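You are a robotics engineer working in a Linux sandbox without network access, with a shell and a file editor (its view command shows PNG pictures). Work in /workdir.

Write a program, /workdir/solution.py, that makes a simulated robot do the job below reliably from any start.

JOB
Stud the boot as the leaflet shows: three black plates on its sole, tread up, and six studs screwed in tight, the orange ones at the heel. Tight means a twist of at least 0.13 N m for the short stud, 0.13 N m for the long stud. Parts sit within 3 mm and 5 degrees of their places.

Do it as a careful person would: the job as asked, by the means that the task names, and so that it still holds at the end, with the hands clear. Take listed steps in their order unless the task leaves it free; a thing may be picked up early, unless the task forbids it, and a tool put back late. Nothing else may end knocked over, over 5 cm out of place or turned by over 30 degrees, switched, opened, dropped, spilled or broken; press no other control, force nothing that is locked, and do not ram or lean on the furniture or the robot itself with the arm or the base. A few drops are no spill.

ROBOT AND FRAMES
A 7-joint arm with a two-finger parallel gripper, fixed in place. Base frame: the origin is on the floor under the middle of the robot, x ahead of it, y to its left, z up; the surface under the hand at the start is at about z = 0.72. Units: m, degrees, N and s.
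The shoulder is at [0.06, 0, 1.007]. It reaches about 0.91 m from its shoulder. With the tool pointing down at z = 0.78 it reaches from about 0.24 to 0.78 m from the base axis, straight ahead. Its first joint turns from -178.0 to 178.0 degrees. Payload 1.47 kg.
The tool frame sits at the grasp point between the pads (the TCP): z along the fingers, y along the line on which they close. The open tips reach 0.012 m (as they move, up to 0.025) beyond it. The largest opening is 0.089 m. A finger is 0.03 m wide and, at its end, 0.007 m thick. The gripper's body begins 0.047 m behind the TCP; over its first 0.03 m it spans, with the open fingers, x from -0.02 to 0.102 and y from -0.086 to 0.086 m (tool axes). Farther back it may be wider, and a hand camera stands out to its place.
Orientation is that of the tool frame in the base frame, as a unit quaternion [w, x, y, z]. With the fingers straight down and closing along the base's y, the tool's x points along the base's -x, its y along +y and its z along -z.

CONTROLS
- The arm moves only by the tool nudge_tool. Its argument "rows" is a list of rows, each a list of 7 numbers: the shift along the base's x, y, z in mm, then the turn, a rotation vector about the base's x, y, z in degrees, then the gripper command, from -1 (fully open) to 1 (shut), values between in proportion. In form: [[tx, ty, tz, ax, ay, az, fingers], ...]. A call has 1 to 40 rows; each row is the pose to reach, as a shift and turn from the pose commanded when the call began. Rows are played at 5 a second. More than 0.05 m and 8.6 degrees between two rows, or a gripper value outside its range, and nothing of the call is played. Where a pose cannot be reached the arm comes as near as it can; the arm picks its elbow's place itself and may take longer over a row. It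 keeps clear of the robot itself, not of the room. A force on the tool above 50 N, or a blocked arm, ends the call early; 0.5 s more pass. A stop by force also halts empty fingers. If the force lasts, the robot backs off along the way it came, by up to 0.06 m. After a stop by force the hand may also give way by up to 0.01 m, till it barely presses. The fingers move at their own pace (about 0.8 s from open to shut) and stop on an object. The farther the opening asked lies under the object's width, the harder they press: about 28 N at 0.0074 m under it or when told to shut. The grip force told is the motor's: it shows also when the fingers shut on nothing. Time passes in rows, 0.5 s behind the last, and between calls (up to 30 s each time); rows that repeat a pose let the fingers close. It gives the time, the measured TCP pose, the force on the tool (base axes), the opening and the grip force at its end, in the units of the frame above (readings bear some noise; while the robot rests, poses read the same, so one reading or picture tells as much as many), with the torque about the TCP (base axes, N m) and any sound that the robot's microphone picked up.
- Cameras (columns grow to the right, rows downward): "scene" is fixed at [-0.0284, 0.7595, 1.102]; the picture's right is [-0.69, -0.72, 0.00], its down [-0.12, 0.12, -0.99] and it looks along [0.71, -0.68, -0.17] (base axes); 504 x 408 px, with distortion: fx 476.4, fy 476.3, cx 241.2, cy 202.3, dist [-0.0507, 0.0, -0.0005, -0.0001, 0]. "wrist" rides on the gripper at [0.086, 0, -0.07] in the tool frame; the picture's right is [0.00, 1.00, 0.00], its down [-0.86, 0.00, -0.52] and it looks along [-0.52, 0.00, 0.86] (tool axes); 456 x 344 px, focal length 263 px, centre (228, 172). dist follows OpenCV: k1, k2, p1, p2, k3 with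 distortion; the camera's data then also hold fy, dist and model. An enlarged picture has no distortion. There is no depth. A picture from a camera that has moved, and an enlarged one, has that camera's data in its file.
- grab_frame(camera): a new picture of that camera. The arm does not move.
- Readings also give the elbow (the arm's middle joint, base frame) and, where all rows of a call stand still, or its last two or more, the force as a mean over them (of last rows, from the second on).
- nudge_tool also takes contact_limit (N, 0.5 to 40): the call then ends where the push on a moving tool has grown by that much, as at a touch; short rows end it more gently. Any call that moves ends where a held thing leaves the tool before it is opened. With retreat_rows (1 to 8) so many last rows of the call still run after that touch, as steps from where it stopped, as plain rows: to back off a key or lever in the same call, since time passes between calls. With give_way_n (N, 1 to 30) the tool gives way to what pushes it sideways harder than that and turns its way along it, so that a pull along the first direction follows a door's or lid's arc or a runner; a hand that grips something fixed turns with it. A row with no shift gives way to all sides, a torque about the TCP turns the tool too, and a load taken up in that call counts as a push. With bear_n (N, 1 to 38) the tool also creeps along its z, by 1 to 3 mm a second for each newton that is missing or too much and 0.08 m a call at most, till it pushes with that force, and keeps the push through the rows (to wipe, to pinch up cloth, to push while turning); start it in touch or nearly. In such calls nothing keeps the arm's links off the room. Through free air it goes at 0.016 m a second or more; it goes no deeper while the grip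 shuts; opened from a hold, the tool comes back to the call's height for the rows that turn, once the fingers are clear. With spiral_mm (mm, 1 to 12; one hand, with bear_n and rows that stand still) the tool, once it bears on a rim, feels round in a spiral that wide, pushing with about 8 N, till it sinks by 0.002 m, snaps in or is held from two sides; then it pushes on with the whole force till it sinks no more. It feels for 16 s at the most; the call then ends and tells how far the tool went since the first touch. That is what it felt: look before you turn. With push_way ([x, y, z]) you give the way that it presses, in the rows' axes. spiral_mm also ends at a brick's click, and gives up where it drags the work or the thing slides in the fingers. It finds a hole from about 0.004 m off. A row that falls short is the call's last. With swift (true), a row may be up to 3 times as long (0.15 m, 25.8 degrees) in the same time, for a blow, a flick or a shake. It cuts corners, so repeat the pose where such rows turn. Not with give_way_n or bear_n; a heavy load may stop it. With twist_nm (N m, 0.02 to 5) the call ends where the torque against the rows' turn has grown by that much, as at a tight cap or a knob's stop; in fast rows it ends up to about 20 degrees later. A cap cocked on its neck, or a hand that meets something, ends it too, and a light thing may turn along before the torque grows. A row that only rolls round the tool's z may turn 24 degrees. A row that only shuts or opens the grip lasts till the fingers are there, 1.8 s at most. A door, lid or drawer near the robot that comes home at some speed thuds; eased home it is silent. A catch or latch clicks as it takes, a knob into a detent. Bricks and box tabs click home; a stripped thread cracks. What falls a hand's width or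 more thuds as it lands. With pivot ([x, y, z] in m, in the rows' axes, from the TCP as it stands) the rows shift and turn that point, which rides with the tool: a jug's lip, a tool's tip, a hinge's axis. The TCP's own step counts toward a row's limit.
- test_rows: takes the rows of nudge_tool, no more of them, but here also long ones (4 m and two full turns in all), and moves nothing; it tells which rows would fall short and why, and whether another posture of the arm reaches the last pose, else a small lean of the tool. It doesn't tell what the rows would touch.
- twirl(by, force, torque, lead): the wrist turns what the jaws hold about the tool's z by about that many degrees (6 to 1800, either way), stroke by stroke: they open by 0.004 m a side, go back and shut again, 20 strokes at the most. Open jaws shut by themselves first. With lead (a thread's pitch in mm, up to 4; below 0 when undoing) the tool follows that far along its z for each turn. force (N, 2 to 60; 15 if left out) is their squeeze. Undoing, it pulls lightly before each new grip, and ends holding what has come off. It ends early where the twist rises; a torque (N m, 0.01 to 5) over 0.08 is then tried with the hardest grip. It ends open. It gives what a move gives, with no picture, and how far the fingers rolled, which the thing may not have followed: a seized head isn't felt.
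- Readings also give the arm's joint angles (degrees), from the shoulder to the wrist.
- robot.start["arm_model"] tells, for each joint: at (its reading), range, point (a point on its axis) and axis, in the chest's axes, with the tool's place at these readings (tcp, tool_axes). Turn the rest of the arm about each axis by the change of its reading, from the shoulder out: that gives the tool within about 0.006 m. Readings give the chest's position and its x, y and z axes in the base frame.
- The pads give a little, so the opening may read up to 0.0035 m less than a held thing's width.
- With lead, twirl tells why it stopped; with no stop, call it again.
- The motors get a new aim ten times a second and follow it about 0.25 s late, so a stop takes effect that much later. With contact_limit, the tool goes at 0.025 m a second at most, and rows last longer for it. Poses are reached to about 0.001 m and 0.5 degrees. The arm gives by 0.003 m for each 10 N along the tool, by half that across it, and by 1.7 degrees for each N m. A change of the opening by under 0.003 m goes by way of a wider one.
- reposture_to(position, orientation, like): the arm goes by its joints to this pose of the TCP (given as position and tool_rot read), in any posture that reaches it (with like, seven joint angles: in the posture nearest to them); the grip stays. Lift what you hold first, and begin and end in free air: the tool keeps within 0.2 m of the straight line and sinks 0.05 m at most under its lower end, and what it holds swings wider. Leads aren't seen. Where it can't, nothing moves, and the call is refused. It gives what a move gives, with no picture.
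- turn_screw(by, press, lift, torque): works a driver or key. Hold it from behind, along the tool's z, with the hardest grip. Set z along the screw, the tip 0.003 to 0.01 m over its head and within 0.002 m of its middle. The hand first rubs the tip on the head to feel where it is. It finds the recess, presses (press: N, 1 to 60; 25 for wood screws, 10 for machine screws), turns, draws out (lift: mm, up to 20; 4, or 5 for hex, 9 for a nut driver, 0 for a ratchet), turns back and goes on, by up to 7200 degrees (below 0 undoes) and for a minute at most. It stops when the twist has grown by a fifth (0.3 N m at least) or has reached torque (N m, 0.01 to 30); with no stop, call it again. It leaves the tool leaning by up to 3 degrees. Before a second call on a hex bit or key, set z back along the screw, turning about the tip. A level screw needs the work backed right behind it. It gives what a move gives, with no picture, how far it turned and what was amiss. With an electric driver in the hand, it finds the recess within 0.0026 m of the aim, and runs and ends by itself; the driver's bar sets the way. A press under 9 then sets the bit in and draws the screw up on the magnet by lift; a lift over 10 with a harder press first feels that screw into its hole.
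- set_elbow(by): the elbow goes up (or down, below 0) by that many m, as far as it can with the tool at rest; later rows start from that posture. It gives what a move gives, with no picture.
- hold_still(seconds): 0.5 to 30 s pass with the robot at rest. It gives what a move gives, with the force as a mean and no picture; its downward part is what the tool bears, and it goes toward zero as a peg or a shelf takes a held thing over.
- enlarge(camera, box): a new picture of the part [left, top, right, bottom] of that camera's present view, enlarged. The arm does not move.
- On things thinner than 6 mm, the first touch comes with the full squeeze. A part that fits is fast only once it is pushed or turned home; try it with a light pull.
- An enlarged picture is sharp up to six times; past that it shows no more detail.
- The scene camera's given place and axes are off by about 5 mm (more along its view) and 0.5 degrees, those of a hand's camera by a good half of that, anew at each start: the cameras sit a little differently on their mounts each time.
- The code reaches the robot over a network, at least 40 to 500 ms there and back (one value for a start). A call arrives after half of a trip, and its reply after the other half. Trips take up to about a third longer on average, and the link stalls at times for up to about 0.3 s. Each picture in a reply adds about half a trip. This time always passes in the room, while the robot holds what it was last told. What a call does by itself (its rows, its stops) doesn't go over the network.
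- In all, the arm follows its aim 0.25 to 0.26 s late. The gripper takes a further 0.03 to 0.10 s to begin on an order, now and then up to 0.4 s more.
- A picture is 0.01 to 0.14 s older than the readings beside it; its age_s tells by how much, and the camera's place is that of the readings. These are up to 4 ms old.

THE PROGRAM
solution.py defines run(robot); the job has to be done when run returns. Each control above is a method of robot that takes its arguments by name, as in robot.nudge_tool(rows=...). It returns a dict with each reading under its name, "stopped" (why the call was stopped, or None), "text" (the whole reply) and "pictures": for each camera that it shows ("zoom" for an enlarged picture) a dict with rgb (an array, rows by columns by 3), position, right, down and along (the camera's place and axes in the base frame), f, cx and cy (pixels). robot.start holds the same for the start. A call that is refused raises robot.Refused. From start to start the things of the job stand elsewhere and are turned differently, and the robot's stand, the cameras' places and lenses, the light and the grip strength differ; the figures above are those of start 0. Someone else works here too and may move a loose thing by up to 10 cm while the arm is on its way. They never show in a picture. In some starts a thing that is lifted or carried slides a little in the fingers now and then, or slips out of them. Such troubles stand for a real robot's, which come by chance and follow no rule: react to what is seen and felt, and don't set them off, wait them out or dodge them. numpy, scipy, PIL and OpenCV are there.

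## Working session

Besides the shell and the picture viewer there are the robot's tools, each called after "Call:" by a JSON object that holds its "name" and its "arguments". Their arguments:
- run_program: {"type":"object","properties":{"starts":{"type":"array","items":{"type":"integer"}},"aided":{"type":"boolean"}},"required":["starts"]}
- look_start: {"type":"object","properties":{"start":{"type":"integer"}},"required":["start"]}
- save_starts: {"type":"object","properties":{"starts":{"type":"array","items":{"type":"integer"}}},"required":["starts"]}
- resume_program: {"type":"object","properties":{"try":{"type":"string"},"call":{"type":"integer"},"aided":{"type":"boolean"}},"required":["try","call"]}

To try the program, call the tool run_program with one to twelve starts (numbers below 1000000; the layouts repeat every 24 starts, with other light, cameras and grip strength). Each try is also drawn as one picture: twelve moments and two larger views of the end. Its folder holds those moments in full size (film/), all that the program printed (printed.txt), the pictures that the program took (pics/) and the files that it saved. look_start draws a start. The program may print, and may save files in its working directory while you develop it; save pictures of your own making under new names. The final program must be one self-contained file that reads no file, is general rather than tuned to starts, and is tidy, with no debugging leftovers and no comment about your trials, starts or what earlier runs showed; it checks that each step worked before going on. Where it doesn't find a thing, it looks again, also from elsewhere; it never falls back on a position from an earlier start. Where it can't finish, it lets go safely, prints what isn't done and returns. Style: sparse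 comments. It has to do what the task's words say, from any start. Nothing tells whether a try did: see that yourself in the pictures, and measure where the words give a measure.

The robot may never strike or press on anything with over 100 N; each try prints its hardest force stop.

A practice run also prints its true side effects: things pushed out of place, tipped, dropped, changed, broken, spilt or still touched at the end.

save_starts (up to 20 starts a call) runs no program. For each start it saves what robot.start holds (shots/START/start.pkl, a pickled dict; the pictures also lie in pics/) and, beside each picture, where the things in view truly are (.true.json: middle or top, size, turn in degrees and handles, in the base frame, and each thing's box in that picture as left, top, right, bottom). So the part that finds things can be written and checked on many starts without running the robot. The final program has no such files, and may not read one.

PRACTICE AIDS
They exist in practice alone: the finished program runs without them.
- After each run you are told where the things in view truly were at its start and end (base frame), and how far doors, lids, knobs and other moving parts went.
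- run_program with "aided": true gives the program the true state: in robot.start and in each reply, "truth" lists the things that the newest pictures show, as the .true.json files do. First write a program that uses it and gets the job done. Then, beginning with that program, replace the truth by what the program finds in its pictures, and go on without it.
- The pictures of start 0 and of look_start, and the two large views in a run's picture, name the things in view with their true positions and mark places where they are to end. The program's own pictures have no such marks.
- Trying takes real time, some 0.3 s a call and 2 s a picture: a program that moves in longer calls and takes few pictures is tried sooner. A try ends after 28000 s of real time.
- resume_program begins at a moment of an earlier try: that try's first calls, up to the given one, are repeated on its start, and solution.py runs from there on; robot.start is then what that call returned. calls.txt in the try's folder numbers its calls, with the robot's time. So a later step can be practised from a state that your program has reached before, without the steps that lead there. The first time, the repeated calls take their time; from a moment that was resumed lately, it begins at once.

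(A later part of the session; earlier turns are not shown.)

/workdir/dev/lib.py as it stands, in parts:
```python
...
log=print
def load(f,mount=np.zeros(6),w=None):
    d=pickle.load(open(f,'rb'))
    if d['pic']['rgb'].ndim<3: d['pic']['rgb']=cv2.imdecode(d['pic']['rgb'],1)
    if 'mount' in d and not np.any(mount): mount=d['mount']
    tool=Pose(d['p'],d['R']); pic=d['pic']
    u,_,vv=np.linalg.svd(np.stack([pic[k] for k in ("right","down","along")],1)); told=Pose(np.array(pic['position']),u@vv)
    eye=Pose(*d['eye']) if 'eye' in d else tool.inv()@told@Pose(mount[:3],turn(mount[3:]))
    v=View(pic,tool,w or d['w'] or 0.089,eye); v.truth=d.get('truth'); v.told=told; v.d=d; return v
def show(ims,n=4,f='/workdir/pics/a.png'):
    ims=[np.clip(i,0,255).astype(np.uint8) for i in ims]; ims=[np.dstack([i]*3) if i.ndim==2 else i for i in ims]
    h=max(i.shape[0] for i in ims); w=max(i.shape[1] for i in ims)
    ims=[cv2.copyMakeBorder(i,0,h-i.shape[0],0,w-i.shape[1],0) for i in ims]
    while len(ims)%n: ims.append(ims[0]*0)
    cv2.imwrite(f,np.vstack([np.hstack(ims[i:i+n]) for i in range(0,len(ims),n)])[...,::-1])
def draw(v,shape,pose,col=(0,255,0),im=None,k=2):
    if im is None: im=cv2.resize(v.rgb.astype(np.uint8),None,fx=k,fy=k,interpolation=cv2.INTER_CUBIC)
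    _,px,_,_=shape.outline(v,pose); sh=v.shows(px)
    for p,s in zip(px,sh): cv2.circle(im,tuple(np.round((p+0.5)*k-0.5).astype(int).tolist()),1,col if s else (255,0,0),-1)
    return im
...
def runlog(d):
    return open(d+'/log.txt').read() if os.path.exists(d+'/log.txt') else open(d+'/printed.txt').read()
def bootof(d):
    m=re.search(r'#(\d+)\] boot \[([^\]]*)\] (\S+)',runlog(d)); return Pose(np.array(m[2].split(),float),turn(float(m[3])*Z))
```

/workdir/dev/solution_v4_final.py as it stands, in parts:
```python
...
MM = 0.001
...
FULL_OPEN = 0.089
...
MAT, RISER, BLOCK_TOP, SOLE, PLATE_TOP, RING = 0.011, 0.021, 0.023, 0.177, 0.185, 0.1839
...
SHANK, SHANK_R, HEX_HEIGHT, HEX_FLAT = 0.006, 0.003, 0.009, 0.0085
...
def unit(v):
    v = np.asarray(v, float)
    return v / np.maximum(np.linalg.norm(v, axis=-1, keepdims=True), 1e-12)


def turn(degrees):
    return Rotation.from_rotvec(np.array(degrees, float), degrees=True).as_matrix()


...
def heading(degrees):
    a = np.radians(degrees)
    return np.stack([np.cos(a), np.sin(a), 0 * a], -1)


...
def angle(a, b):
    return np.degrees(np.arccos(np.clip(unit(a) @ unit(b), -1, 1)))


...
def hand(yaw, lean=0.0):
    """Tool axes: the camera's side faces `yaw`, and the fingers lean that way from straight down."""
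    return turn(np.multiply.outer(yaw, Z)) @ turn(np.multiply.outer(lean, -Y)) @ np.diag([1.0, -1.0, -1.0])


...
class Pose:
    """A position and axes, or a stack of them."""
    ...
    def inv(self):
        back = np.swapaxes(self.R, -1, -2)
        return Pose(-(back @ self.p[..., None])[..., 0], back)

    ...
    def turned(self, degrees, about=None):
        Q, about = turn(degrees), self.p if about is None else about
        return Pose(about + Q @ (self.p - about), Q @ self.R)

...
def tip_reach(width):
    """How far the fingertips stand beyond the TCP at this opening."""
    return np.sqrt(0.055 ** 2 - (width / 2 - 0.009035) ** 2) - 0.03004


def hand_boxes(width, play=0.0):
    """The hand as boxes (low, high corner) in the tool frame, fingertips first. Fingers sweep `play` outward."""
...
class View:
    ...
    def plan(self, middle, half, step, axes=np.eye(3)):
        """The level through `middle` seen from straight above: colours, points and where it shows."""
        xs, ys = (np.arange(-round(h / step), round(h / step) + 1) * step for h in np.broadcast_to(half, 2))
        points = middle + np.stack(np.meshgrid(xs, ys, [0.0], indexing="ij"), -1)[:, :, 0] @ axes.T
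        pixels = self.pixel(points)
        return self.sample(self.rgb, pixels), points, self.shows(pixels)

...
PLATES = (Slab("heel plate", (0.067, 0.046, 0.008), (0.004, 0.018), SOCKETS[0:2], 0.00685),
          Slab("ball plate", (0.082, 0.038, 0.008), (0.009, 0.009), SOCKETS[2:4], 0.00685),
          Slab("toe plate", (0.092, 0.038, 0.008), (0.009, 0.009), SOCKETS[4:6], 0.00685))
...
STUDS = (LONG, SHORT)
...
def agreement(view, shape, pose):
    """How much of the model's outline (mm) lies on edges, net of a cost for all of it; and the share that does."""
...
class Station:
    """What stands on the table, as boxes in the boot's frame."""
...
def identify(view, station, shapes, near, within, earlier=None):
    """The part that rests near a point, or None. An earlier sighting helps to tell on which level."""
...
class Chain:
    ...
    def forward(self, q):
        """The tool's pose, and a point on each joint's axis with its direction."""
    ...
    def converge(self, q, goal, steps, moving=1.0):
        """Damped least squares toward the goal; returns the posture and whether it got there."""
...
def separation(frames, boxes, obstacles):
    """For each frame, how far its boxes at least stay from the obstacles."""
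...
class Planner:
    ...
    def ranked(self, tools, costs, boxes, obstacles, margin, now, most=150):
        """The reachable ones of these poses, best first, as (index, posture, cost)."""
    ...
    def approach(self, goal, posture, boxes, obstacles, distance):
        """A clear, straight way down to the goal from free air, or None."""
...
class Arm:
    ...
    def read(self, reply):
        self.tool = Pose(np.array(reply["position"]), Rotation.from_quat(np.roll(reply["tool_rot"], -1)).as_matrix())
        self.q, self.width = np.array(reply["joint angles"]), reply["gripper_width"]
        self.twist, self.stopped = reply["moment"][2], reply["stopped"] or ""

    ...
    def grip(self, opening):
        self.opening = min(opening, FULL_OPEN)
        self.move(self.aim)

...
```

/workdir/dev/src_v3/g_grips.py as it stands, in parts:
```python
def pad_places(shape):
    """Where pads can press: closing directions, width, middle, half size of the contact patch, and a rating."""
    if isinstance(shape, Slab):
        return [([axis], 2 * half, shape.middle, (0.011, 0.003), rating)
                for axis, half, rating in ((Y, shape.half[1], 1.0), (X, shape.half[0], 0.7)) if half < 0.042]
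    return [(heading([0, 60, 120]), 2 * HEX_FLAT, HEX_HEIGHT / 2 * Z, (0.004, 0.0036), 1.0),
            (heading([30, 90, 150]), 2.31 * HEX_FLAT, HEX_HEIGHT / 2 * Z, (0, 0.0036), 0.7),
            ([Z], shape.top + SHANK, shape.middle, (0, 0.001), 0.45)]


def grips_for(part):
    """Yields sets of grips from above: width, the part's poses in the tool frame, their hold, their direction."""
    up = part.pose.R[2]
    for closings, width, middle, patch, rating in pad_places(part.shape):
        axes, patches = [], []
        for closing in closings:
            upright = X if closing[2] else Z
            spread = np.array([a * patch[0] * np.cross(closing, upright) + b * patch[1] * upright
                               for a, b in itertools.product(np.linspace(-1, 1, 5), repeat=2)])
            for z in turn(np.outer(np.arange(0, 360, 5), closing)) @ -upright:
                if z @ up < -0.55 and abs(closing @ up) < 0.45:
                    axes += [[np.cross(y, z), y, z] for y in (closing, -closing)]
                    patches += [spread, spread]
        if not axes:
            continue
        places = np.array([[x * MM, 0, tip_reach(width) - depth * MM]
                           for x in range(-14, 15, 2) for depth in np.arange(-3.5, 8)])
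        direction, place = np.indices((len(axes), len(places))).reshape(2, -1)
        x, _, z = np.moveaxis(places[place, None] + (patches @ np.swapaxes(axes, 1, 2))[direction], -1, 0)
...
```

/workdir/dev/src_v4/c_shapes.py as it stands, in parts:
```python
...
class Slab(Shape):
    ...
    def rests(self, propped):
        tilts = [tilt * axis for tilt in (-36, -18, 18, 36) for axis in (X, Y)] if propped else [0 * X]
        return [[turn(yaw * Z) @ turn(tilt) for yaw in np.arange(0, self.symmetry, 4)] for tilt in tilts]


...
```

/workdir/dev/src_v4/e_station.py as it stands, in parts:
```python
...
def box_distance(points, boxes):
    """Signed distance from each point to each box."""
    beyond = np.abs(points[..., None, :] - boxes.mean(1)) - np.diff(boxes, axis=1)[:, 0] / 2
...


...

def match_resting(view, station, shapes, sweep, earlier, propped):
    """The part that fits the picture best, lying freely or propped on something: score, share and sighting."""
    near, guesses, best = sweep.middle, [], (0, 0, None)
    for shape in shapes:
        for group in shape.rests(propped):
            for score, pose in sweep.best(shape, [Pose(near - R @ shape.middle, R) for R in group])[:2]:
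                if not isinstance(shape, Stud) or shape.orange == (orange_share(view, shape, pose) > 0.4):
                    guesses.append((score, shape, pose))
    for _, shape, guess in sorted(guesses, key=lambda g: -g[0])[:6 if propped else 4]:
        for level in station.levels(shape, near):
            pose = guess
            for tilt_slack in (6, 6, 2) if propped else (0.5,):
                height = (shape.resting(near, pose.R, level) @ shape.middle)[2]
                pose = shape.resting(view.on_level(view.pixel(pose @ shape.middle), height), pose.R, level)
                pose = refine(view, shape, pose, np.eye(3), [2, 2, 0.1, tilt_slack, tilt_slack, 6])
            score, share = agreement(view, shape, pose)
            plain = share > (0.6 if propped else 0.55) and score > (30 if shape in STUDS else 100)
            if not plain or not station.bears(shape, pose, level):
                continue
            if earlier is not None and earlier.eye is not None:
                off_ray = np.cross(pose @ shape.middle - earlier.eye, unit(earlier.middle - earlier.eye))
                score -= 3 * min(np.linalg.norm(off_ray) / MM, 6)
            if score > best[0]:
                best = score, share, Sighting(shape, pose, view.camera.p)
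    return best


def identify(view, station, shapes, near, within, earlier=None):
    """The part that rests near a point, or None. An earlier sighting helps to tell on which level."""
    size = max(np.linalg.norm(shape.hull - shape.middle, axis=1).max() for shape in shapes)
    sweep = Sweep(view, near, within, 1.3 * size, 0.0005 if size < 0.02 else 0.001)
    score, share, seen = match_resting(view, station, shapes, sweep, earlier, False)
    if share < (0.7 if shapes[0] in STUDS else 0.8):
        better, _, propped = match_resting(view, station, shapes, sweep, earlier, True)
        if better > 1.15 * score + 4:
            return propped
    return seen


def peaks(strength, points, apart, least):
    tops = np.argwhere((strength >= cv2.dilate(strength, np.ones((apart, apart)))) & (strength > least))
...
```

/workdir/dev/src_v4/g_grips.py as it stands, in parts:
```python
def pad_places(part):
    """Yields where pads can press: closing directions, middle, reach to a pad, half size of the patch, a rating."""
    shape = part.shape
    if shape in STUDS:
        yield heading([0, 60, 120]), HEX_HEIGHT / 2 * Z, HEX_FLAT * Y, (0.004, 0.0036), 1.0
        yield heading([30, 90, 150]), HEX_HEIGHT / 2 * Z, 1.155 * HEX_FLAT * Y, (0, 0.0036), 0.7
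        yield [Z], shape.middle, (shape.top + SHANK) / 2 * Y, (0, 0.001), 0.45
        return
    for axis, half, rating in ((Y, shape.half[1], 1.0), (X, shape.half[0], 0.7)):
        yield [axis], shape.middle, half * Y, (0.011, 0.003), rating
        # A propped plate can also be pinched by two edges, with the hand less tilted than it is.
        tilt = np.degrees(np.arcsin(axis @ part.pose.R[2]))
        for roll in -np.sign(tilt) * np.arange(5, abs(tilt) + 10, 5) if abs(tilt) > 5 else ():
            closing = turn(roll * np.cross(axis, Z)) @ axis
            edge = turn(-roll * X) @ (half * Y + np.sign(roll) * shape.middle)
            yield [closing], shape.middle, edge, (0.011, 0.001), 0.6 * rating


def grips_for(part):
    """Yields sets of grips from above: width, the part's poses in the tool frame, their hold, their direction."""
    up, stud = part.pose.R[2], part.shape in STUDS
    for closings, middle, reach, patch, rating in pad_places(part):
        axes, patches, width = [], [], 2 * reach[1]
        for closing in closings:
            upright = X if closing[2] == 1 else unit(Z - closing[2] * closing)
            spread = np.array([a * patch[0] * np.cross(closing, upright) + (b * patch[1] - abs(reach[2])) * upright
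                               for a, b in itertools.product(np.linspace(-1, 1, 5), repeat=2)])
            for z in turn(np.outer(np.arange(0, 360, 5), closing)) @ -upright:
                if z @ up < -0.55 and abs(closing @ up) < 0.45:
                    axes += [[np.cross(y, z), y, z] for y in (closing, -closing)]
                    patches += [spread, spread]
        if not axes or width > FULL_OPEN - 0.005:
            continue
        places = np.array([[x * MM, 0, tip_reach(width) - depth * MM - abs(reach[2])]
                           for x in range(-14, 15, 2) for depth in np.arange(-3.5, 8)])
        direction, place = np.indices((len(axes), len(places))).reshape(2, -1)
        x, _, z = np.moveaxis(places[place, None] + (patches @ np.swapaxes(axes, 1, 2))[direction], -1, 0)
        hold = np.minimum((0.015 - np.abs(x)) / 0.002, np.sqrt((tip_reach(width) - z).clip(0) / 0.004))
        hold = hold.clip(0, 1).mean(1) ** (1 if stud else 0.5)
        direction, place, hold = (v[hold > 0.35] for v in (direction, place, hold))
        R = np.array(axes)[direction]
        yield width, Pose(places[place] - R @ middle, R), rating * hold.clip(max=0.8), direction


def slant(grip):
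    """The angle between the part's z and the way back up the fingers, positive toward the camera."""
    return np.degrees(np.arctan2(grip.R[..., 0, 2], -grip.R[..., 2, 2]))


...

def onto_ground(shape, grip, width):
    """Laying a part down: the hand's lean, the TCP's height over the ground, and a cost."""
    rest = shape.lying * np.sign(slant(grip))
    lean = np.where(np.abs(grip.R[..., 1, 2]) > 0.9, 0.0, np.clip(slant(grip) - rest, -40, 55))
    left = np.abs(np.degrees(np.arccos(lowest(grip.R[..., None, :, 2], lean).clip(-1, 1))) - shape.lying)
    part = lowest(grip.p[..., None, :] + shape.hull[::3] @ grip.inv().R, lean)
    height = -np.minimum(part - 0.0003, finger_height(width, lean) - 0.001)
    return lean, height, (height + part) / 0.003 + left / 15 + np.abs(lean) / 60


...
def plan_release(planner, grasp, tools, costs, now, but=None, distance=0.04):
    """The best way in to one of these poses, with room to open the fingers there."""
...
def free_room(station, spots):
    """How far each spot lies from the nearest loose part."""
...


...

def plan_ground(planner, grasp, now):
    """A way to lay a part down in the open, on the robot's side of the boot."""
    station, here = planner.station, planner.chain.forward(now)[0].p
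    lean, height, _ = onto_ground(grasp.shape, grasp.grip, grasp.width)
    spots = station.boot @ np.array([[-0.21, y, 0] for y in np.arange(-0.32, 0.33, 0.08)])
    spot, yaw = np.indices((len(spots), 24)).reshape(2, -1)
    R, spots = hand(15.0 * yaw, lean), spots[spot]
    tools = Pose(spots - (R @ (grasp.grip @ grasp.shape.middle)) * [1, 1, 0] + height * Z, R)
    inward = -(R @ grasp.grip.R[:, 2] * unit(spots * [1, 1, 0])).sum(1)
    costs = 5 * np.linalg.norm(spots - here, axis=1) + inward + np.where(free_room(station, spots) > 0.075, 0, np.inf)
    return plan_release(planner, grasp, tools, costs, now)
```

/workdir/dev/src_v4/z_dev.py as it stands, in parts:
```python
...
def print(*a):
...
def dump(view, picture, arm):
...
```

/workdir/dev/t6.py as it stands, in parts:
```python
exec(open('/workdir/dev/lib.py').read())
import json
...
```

View /workdir/pics/a.png

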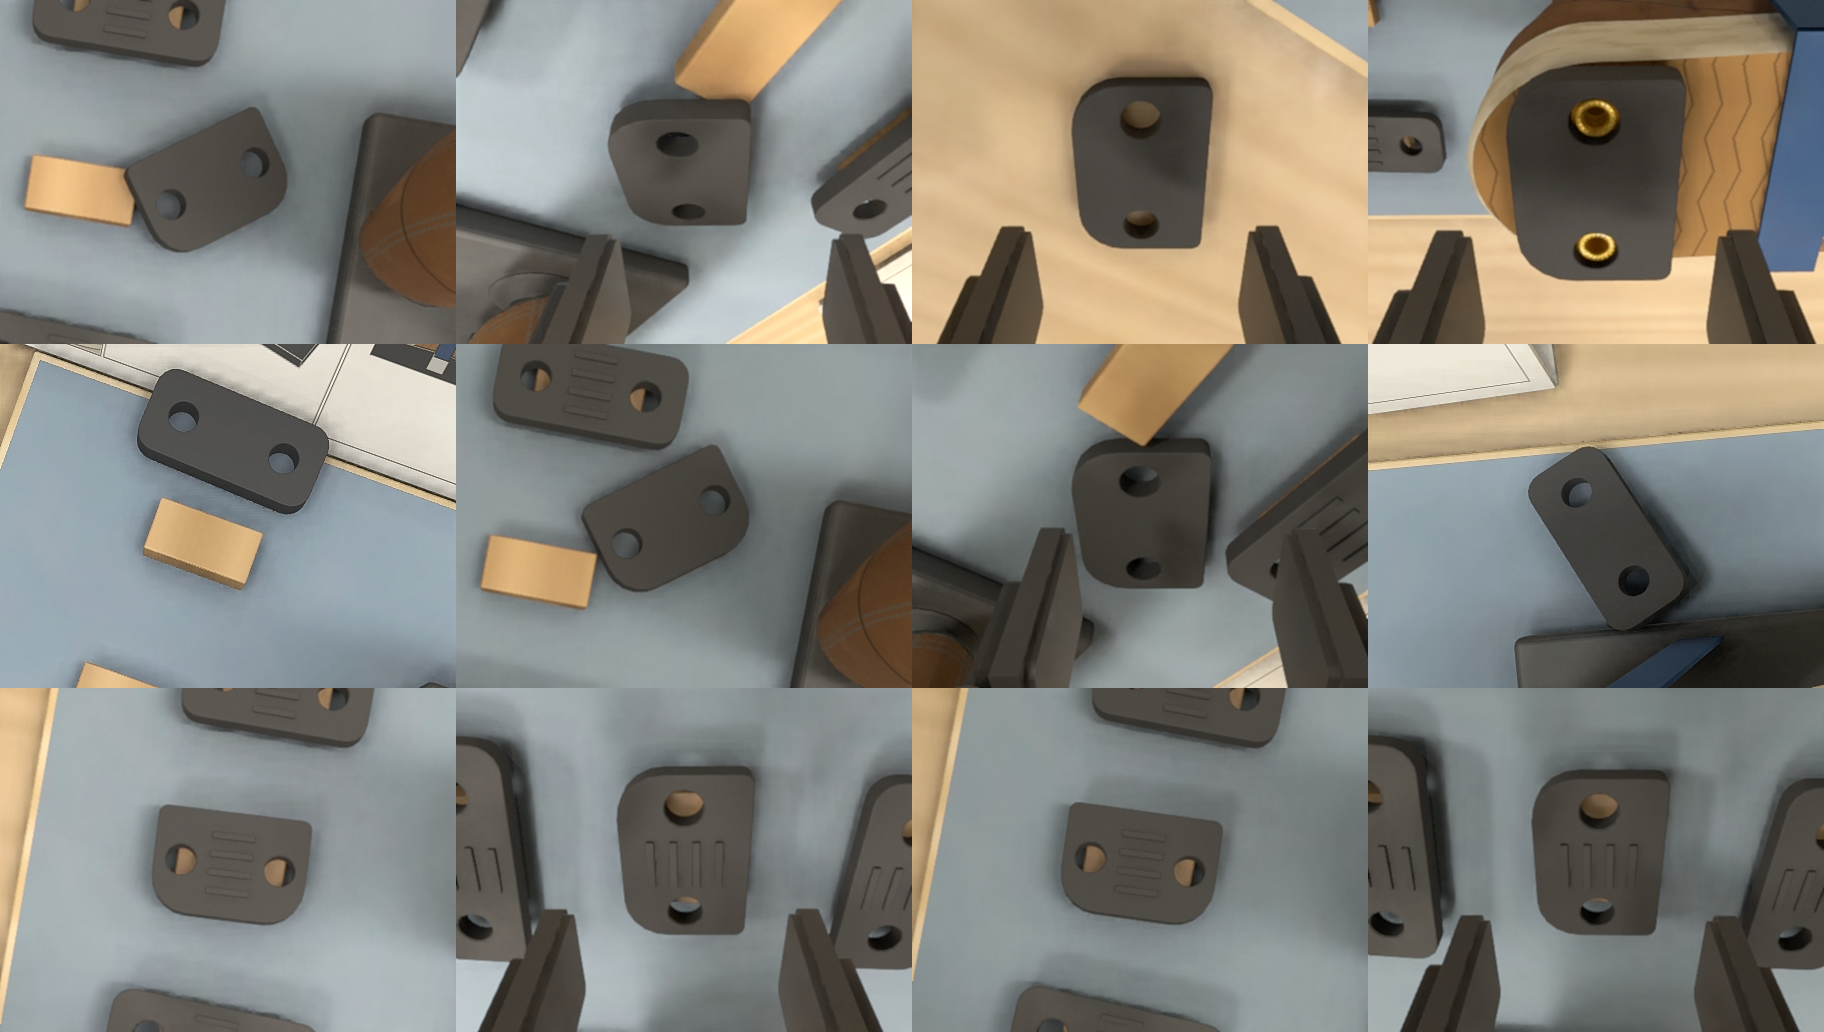

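```bash
cd /workdir; cat > /tmp/ribs.py <<'E'
exec(open('/workdir/dev/lib.py').read())
def ribbed(view, plate, pose):
    rgb, _, shows = view.plan(pose @ (plate.top * Z), (0.007, 0.015), 0.00025, pose.R)
    light = np.log(rgb.mean(2) + 10)
    detail = (cv2.GaussianBlur(light, (0, 0), 1) - cv2.GaussianBlur(light, (0, 0), 5)) * shows
    a, b = detail[:28].mean(0), detail[29:].mean(0)
    u, v = np.r_[a[32:], b[32:]], np.r_[b[:-32], a[:-32]]
    return unit(u) @ unit(v), np.sqrt(max((u*v).mean(),0)), shows.mean()
out=[]
DOWN={('021_start24','heel',17,42),('021_start33','ball',43,66),('021_start37','toe',66,104),('021_start39','heel',17,999),('021_start42','toe',177,999),('021_start47','ball',27,999)}
for d in sorted(glob.glob('/workdir/runs/01[4589]_start*')+glob.glob('/workdir/runs/021_start*')):
    try: boot=bootof(d)
    except Exception: continue
    txt=runlog(d).replace('array(','')
    for m in re.finditer(r"#(\d+)\]\s+inspect \[[^\]]*\] \('(\w+) plate', (\d+), \[([^\]]*)\]\)?, (-?\d+)\)",txt):
        n,name,tilt=int(m[1]),m[2],int(m[3]); mid=np.array(m[4].replace(',',' ').split(),float)*MM
        f=f'{d}/v{n:03d}.pkl'
        if not os.path.exists(f): continue
        sh=[p for p in PLATES if p.name.startswith(name)][0]; v=load(f)
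        if tilt>2:
            if '021' not in d or mid[2]>0.1: continue
            s=identify(v,Station(boot),[sh],boot@mid,0.006)
            if not s: continue
            pose=s.pose
        else: pose=Pose(boot@mid-0.004*Z,turn(int(m[5])*Z))
        down=any(k in d and name==nm and a<n<b for k,nm,a,b in DOWN)
        out.append((d[-11:],n,name,tilt,down,round(np.linalg.norm(v.camera.p-pose.p),2),mid[2]>0.1,*np.round(ribbed(v,sh,pose),3)))
pickle.dump(out,open('/tmp/ribs.pkl','wb'))
up=sorted([o for o in out if not o[4]],key=lambda o:o[7]); print(len(up))
for o in up[:25]: print(o)
print(np.percentile([o[7] for o in up],[5,25,50]),np.percentile([o[8] for o in up],[1,5,25,50]))
for o in out:
    if o[4]: print(o)
E
OMP_NUM_THREADS=2 python3 /tmp/ribs.py
```

```text
562
('021_start33', 80, 'ball', 0, False, 0.43, False, -0.141, 0.0, 1.0)
('021_start27', 34, 'heel', 17, False, 0.17, False, 0.619, 0.037, 1.0)
('021_start24', 104, 'toe', 0, False, 0.25, True, 0.728, 0.021, 1.0)
('021_start39', 70, 'toe', 0, False, 0.25, True, 0.742, 0.021, 1.0)
('021_start30', 75, 'toe', 0, False, 0.25, True, 0.749, 0.04, 1.0)
('014_start33', 24, 'toe', 0, False, 0.17, False, 0.757, 0.046, 1.0)
('021_start24', 158, 'toe', 0, False, 0.25, True, 0.76, 0.021, 1.0)
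('021_start47', 92, 'toe', 1, False, 0.17, True, 0.771, 0.039, 1.0)
('021_start30', 65, 'toe', 0, False, 0.17, False, 0.774, 0.047, 1.0)
('021_start30', 69, 'toe', 0, False, 0.25, True, 0.78, 0.045, 1.0)
('015_start46', 23, 'ball', 0, False, 0.17, False, 0.781, 0.035, 1.0)
('021_start27', 72, 'toe', 0, False, 0.25, True, 0.786, 0.024, 1.0)
('019_start64', 24, 'toe', 0, False, 0.17, False, 0.791, 0.044, 1.0)
('018_start56', 28, 'toe', 0, False, 0.16, False, 0.795, 0.048, 1.0)
('018_start53', 41, 'ball', 0, False, 0.15, False, 0.796, 0.035, 1.0)
('021_start32', 68, 'toe', 21, False, 0.17, False, 0.797, 0.038, 1.0)
('021_start32', 62, 'toe', 0, False, 0.25, True, 0.8, 0.024, 1.0)
('015_start43', 24, 'toe', 0, False, 0.17, False, 0.803, 0.04, 1.0)
('018_start52', 23, 'ball', 0, False, 0.16, False, 0.805, 0.042, 1.0)
('021_start35', 55, 'toe', 0, False, 0.16, False, 0.811, 0.047, 1.0)
('015_start41', 24, 'toe', 0, False, 0.17, False, 0.813, 0.045, 1.0)
('021_start33', 65, 'toe', 0, False, 0.17, False, 0.813, 0.041, 1.0)
('015_start41', 16, 'heel', 0, False, 0.17, False, 0.814, 0.042, 1.0)
('021_start35', 47, 'toe', 0, False, 0.17, False, 0.814, 0.037, 1.0)
('021_start29', 147, 'toe', 0, False, 0.17, False, 0.816, 0.034, 1.0)
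[0.828 0.897 0.957] [0.024  0.0301 0.04   0.048 ]
('021_start24', 33, 'heel', 9, True, 0.39, False, -0.284, 0.0, 1.0)
('021_start24', 34, 'heel', 9, True, 0.17, False, -0.056, 0.0, 1.0)
('021_start24', 37, 'heel', 0, True, 0.15, False, -0.266, 0.0, 1.0)
('021_start24', 38, 'heel', 0, True, 0.17, False, -0.262, 0.0, 1.0)
('021_start33', 57, 'ball', 0, True, 0.43, False, 0.09, 0.0, 1.0)
('021_start33', 60, 'ball', 0, True, 0.43, False, 0.158, 0.001, 1.0)
('021_start33', 63, 'ball', 0, True, 0.43, False, -0.202, 0.0, 1.0)
('021_start37', 69, 'toe', 0, True, 0.25, True, 0.85, 0.022, 1.0)
('021_start37', 75, 'toe', 0, True, 0.25, True, 0.777, 0.02, 1.0)
('021_start37', 80, 'toe', 32, True, 0.37, False, 0.04, 0.0, 1.0)
('021_start37', 81, 'toe', 33, True, 0.17, False, -0.154, 0.0, 1.0)
('021_start37', 84, 'toe', 0, True, 0.16, False, -0.413, 0.0, 1.0)
('021_start37', 85, 'toe', 1, True, 0.17, False, -0.124, 0.0, 1.0)
('021_start39', 33, 'heel', 0, True, 0.4, False, -0.005, 0.0, 1.0)
('021_start39', 34, 'heel', 1, True, 0.18, False, -0.424, 0.0, 1.0)
('021_start39', 38, 'heel', 0, True, 0.4, False, -0.108, 0.0, 1.0)
('021_start39', 39, 'heel', 1, True, 0.18, False, -0.41, 0.0, 1.0)
('021_start39', 43, 'heel', 0, True, 0.4, False, 0.038, 0.0, 1.0)
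('021_start39', 61, 'heel', 0, True, 0.4, False, -0.073, 0.0, 1.0)
('021_start42', 192, 'toe', 0, True, 0.45, False, 0.171, 0.001, 1.0)
('021_start42', 197, 'toe', 0, True, 0.45, False, -0.134, 0.0, 1.0)
('021_start42', 207, 'toe', 0, True, 0.45, False, -0.079, 0.0, 1.0)
('021_start47', 41, 'ball', 15, True, 0.39, False, 0.02, 0.0, 1.0)
('021_start47', 63, 'ball', 18, True, 0.39, False, -0.03, 0.0, 1.0)
('021_start47', 79, 'ball', 0, True, 0.39, False, 0.164, 0.001, 1.0)
```

```bash
cd /workdir; python3 - <<'E'
s=open('src/e_station.py').read()
s=s.replace('''def match_resting(view''','''def plain_side_shows(view, plate, pose):
    """Whether the face on top in this pose is in view and lacks the tread's ribs, which lie 8 mm apart."""
    rgb, _, shows = view.plan(pose @ (plate.top * Z), (0.007, 0.015), MM / 4, pose.R)
    light = np.log(rgb.mean(2) + 10)
    detail = cv2.GaussianBlur(light, (0, 0), 1) - cv2.GaussianBlur(light, (0, 0), 5)
    a, b = (half.mean(0) for half in np.array_split(detail, 2))
    ribs = np.sqrt(max((a[32:] * b[:-32] + b[32:] * a[:-32]).mean() / 2, 0))
    return shows.all() and angle(view.camera.p - pose.p, pose.R[:, 2]) < 65 and ribs < 0.006


def match_resting(view''')
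s=s.replace('''        if better > 1.15 * score + 4:
            return propped
    return seen
''','''        if better > 1.15 * score + 4:
            seen = propped
    if seen and seen.shape in PLATES and plain_side_shows(view, seen.shape, seen.pose):
        seen.pose = seen.pose.turned(180 * seen.pose.R[:, 1], seen.middle)
    return seen
''')
open('src/e_station.py','w').write(s)
s=open('src/c_shapes.py').read()
s=s.replace('''        tilts = [tilt * axis for tilt in (-36, -18, 18, 36) for axis in (X, Y)] if propped else [0 * X]
        return [[turn(yaw * Z) @ turn(tilt) for yaw in np.arange(0, self.symmetry, 4)] for tilt in tilts]
''','''        tilts = [tilt * axis for tilt in (-36, -18, 18, 36) for axis in (X, Y)] + [-90 * X, 90 * X]
        return [[turn(yaw * Z) @ turn(tilt) for yaw in np.arange(0, self.symmetry, 4)]
                for tilt in (tilts if propped else [0 * X])]
''')
open('src/c_shapes.py','w').write(s)
E
for s in 29 42 24; do bash dev/log.sh runs/021_start$s | grep -E "inspect" | awk -F'[][]' '{split($4,a," "); if (a[2]>200) print}' | grep None | head -8; echo; done
```

```text
[ 170 #33] inspect [ 23.1 264.4 25. ] None
[ 196 #37] inspect [-149.6 319.6 25. ] None
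[ 359 #62] inspect [ 23.4 263.5 25. ] None
[ 382 #65] inspect [-148.6 322.1 25. ] None
[ 577 #101] inspect [ 23.2 264.1 25. ] None
[ 849 #142] inspect [ 23.7 263. 25. ] None
[ 1274 #192] inspect [ 85. 212. 19.] None
[ 1274 #195] inspect [ 87. 238. 19.] None

[ 291 #53] inspect [113.9 260.9 25. ] None
[ 310 #57] inspect [113.6 238.8 25. ] None
[ 353 #65] inspect [-85.7 202.3 25. ] None
[ 506 #85] inspect [112.9 262.3 25. ] None
[ 527 #91] inspect [-86.5 202.5 25. ] None
[ 555 #93] inspect [114.4 240.6 25. ] None
[ 775 #131] inspect [114.1 261.2 25. ] None
[ 800 #137] inspect [-86.7 201.9 25. ] None

[ 485 #75] inspect [-92. 261.7 25. ] None
[ 485 #76] inspect [-94. 227.7 25. ] None
[ 485 #77] inspect [114. 239.7 25. ] None
[ 506 #79] inspect [-92.7 247.7 25. ] None
[ 506 #80] inspect [-146.7 327.7 25. ] None
[ 531 #83] inspect [-95.9 208.8 25. ] None
[ 579 #94] inspect [113.3 233.1 25. ] None
[ 780 #131] inspect [-91.6 261.5 25. ] None
```

```bash
cd /workdir; cat > /tmp/a.py <<'E'
exec(open('/workdir/dev/lib.py').read())
L=[(29,33,0,(23.1,264.4)),(29,142,0,(23.7,263)),(42,53,1,(113.9,260.9)),(42,57,1,(113.6,238.8)),(42,93,1,(114.4,240.6)),(24,75,2,(-92,261.7)),(24,76,2,(-94,227.7)),(24,79,2,(-92.7,247.7)),(24,83,2,(-95.9,208.8))]
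ims=[]
for s,n,k,xy in L:
    d=f'/workdir/runs/021_start{s}'; v=load(f'{d}/v{n:03d}.pkl'); boot=bootof(d); t0=time.time()
    r=identify(v,Station(boot),PLATES,boot@(np.array([*xy,25])*MM),0.025)
    im=draw(v,r.shape,r.pose,k=1) if r else v.rgb.astype(np.uint8)
    print(s,n,r and (r.shape.name,round(r.tilt),((boot.inv()@r.middle)/MM).round(),np.round(agreement(v,r.shape,r.pose),2)),round(time.time()-t0,1)); ims.append(im)
for n in (74,76,97): ims.append(load(f'/workdir/runs/021_start35/v{n:03d}.pkl').rgb)
show(ims,4)
E
python3 /tmp/a.py
```

```text
29 33 ('heel plate', 89, array([ 22., 252.,  34.]), array([133.37,   0.78])) 7.3
29 142 ('heel plate', 89, array([ 22., 252.,  34.]), array([130.15,   0.76])) 7.9
42 53 ('ball plate', 89, array([109., 276.,  30.]), array([196.13,   0.85])) 7.3
42 57 None 7.8
42 93 None 7.2
24 75 ('ball plate', 90, array([-92., 238.,  43.]), array([166.27,   0.84])) 7.1
24 76 ('toe plate', 90, array([-92., 233.,  42.]), array([147.  ,   0.73])) 6.6
24 79 ('toe plate', 89, array([-93., 242.,  31.]), array([219.  ,   0.87])) 7.1
24 83 None 7.4
```

View /workdir/pics/a.png

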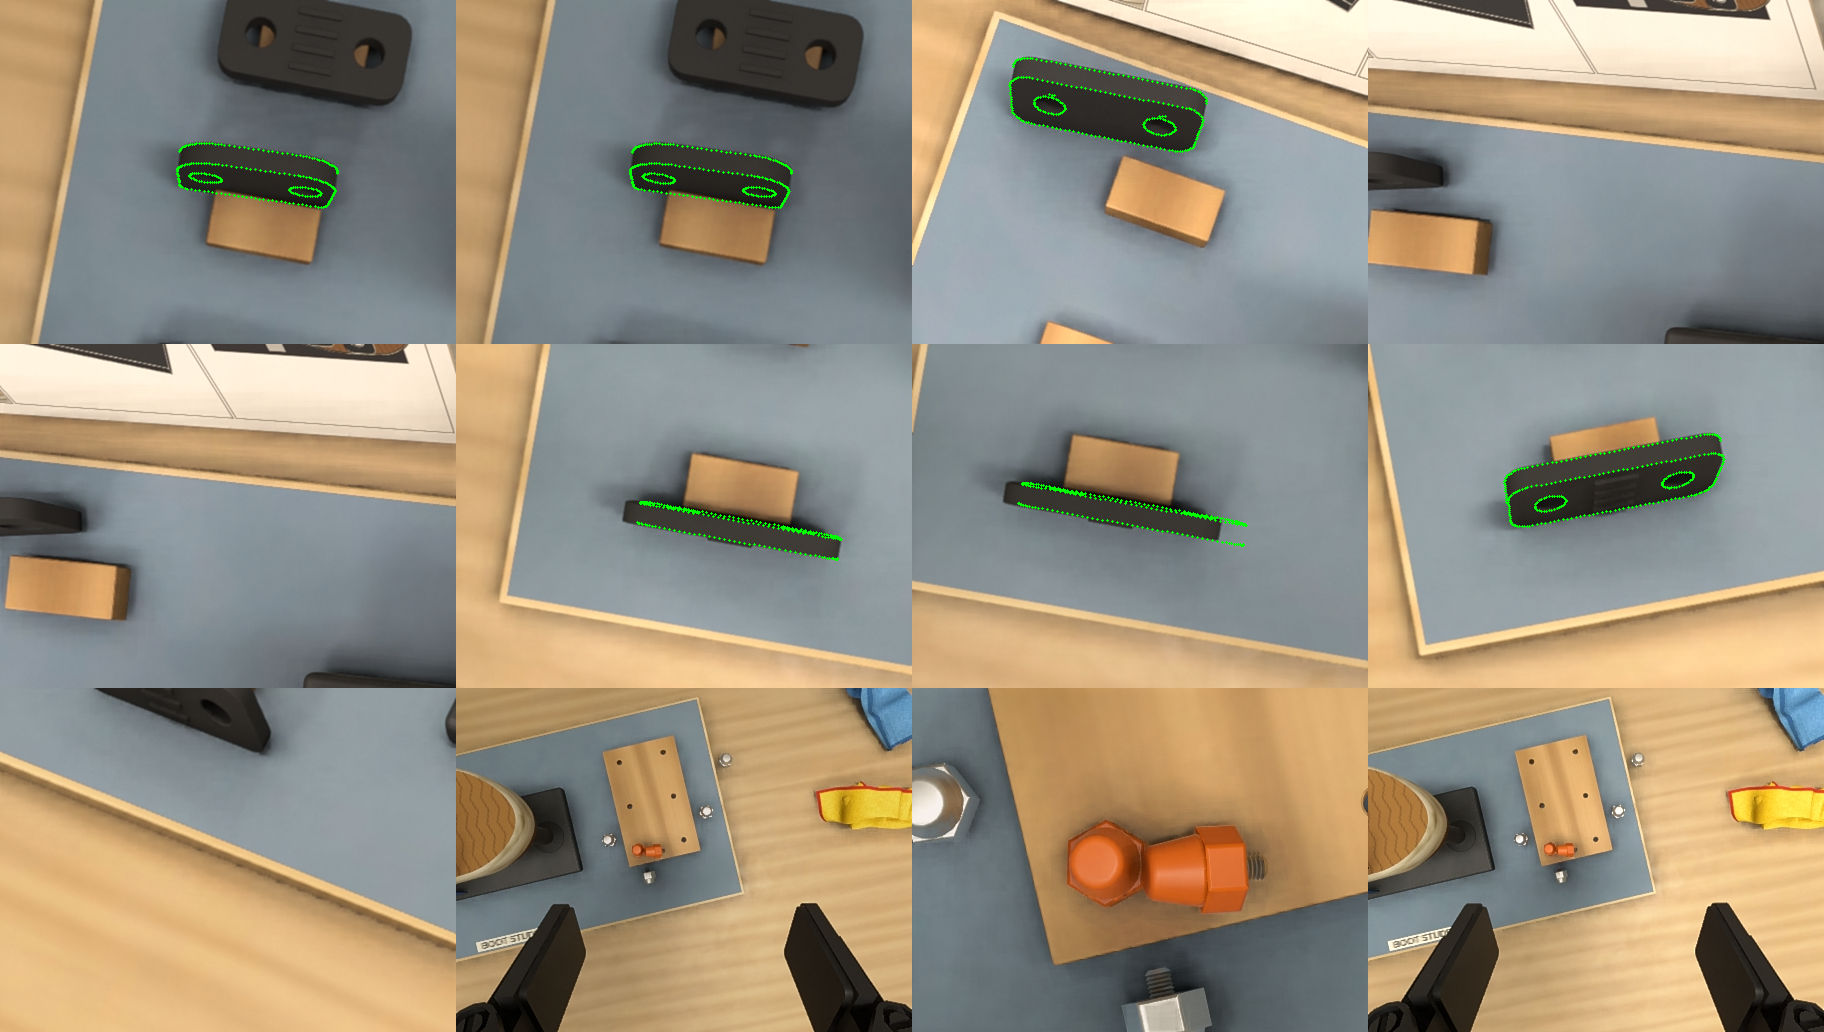

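```bash
cd /workdir; python3 - <<'E'
def sub(f,a,b):
    s=open(f).read(); assert s.count(a)==1,(f,a,s.count(a)); open(f,'w').write(s.replace(a,b))
sub('src/e_station.py','''    if seen and seen.shape in PLATES and plain_side_shows(view, seen.shape, seen.pose):
        seen.pose = seen.pose.turned(180 * seen.pose.R[:, 1], seen.middle)
''','''    if seen and seen.shape in PLATES:
        sides = seen.pose, seen.pose.turned(180 * seen.pose.R[:, 1], seen.middle)
        facing, away = sorted(sides, key=lambda pose: angle(view.camera.p - pose.p, pose.R[:, 2]))
        seen.pose = away if plain_side_shows(view, seen.shape, facing) else facing
''')
g='src/g_grips.py'
s=open(g).read()
a=s.index('def pad_places'); b=s.index('def slant(')
s=s[:a]+'''def pad_places(shape):
    """Where pads can press: closing directions, middle, width, half size of the patch, and a rating."""
    if shape in PLATES:
        return (([Y], shape.middle, 2 * shape.half[1], (0.011, 0.003), 1.0),
                ([X], shape.middle, 2 * shape.half[0], (0.011, 0.003), 0.7))
    return ((heading([0, 60, 120]), HEX_HEIGHT / 2 * Z, 2 * HEX_FLAT, (0.004, 0.0036), 1.0),
            (heading([30, 90, 150]), HEX_HEIGHT / 2 * Z, 2.31 * HEX_FLAT, (0, 0.0036), 0.7),
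            ([Z], shape.middle, shape.top + SHANK, (0, 0.001), 0.45))


def grips_for(part):
    """Yields sets of grips from above: width, the part's poses in the tool frame, their hold, their direction."""
    up, stud = part.pose.R[2], part.shape in STUDS
    for closings, middle, width, patch, rating in pad_places(part.shape):
        axes, patches = [], []
        for closing in closings:
            upright = X if closing[2] else Z
            spread = np.array([a * patch[0] * np.cross(closing, upright) + b * patch[1] * upright
                               for a, b in itertools.product(np.linspace(-1, 1, 5), repeat=2)])
            for z in turn(np.outer(np.arange(0, 360, 5), closing)) @ -upright:
                if z @ up < -0.55 and abs(closing @ up) < 0.45:
                    axes += [[np.cross(y, z), y, z] for y in (closing, -closing)]
                    patches += [spread, spread]
        if not axes or width > FULL_OPEN - 0.005:
            continue
        places = np.array([[x * MM, 0, tip_reach(width) - depth * MM]
                           for x in range(-14, 15, 2) for depth in np.arange(-3.5, 8)])
'''+s[s.index('        direction, place = np.indices((len(axes)'):]
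open(g,'w').write(s)
sub(g,'''def onto_ground(shape, grip, width):
    """Laying a part down: the hand's lean, the TCP's height over the ground, and a cost."""
    rest = shape.lying * np.sign(slant(grip))
    lean = np.where(np.abs(grip.R[..., 1, 2]) > 0.9, 0.0, np.clip(slant(grip) - rest, -40, 55))
''','''def onto_ground(shape, grip, width, share=1.0):
    """Laying a part down: the hand's lean, the TCP's height over the ground, and a cost.

    A plate held tread down is stood on its end, leaning so that it falls tread up.
    """
    rest, limits = shape.lying * np.sign(slant(grip)), (-40, 55) if shape in STUDS else (-45, 70)
    lean = np.where(np.abs(grip.R[..., 1, 2]) > 0.9, 0.0, np.clip(slant(grip) - rest, *np.multiply(share, limits)))
''')
s=open(g).read()
s=s[:s.index('def plan_ground')]+'''def plan_ground(planner, grasp, now):
    """A way to lay a part down in the open, on the robot's side of the boot."""
    station, here = planner.station, planner.chain.forward(now)[0].p
    spot, yaw = np.indices((len(OPEN_GROUND), 24)).reshape(2, -1)
    spots = station.boot @ OPEN_GROUND[spot]
    costs = 5 * np.linalg.norm(spots - here, axis=1) + np.where(free_room(station, spots) > 0.075, 0, np.inf)
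    for share in (1, 0.85, 0.5):
        lean, height, _ = onto_ground(grasp.shape, grasp.grip, grasp.width, share)
        R = hand(15.0 * yaw, lean)
        tools = Pose(spots - (R @ (grasp.grip @ grasp.shape.middle)) * [1, 1, 0] + height * Z, R)
        inward = -(R @ grasp.grip.R[:, 2] * unit(spots * [1, 1, 0])).sum(1)
        way = plan_release(planner, grasp, tools, costs + inward, now)
        if way:
            return way
    return None


def push_cost(station, part, push):
    """How hemmed in a part is after a push; infinite if it would meet something or fall."""
    obstacles, points = station.obstacles(but=part), station.boot.inv() @ (part.pose @ part.shape.hull[::4])
    floor, push = points[:, 2].min(), push @ station.boot.R
    walls = obstacles[obstacles[:, 1, 2] > floor + 0.003]
    gaps = [box_distance(points + share * push + 0.002 * Z, walls).min() for share in (0, 0.25, 0.5, 1)]
    end = points.mean(0) + push
    if min(gaps) < min(gaps[0], 0) - MM or (floor > SOLE / 2 and box_distance(end - 0.03 * Z, station.BOOT).min() > -0.01):
        return np.inf
    to_tall = box_distance(end + 0.08 * Z, walls).min()
    return -60 * min(gaps[-1], 0.025) - 60 * min(to_tall, 0.12) + 25 * box_distance(end, np.array([OPEN_GROUND[[0, -1]]]))[0]


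def plan_shove(planner, part, now):
    """Ways in and out for pushing a part toward the open with the shut fingers, or None."""
    boxes, obstacles, points = hand_boxes(0), planner.station.obstacles(but=part), part.pose @ part.shape.hull - part.middle
    yaw, lean = np.array(list(itertools.product(range(0, 360, 15), (0, 15, 30, 45))), float).T
    R = hand(yaw, lean)
    finger = np.array(list(itertools.product(np.linspace(-16, 16, 9), (-7, 7), range(0, -30, -4)))) * MM
    finger = (finger + tip_reach(0) * Z) @ np.swapaxes(R, 1, 2)
    lowest = finger[..., 2].min(1, keepdims=True)
    tip = np.average(finger, 1, (finger[..., 2] < lowest + 0.002)[..., None] + 0 * finger) * [1, 1, 0] + lowest * Z
    finger, options = finger - tip[:, None], []
    for course in heading(np.arange(0, 360, 15)):
        in_line = points[np.abs(points @ np.cross(Z, course)) < 0.012]
        back = (in_line @ course).min()
        edge = in_line[in_line @ course < back + 0.005, 2]
        cost = push_cost(planner.station, part, SHOVE * course)
        for share in (0.4, 0.6, 0.8):
            height = edge.min() + share * np.ptp(edge)
            front = np.where(finger[..., 2] < edge.max() - height, finger @ course, -np.inf).max(1)
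            starts = part.middle + np.outer(back - 0.004 - front, course) + height * Z - tip
            options.append((starts, R, starts + (SHOVE + 0.004) * course, cost + 3 * share + 40 * front + lean / 60))
    starts, R, ends, costs = map(np.concatenate, zip(*options))
    for place in (ends, (starts + ends) / 2):
        costs[separation(planner.station.boot.inv() @ Pose(place, R), boxes, obstacles) < 0.0008] = np.inf
    for k, q, _ in planner.ranked(Pose(starts, R), costs, boxes, obstacles, 0.0008, now, 600)[:30]:
        out, there = planner.chain.converge(q, Pose(ends[k], R[k]), 8)
        ways = [planner.approach(Pose(p[k], R[k]), posture, boxes, obstacles, 0.05) for p, posture in ((starts, q), (ends, out))]
        if there and all(ways):
            return ways
    return None
'''
s='''OPEN_GROUND = np.array([[-0.21, y, 0] for y in np.arange(-0.32, 0.33, 0.08)])
SHOVE = 0.04


'''+s
open(g,'w').write(s)
E
export OMP_NUM_THREADS=1; time python3 dev/cover.py plate 160 1;  time python3 dev/cover.py stud 240 1; python3 - <<'E'
import cv2,numpy as np
a=cv2.imread('/workdir/pics/cover_plate.png');b=cv2.imread('/workdir/pics/cover_stud.png')
a=cv2.copyMakeBorder(a,0,b.shape[0]-a.shape[0],0,0,0,value=(255,255,255)); cv2.imwrite('/workdir/pics/a.png',np.hstack([a,b]))
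E
```

```text
plate no plan 59 shove 21 no route 0 of 160 max t 3.1923699378967285
stud no plan 53 shove 7 no route 1 of 240 max t 7.483538866043091
numpy/_core/numeric.py:995: RuntimeWarning: invalid value encountered in multiply
  return multiply(a.ravel()[:, newaxis], b.ravel()[newaxis, :], out)
/workdir/src/g_grips.py:246: RuntimeWarning: invalid value encountered in add
  options.append((starts, R, starts + (SHOVE + 0.004) * course, cost + 3 * share + 40 * front + lean / 60))
/workdir/src/a_common.py:81: RuntimeWarning: invalid value encountered in matmul
  return self.p + (self.R @ np.asarray(other)[..., None])[..., 0]

real	2m12.004s
user	4m12.332s
sys	0m6.243s

real	2m50.576s
user	5m16.537s
sys	0m10.714s
```

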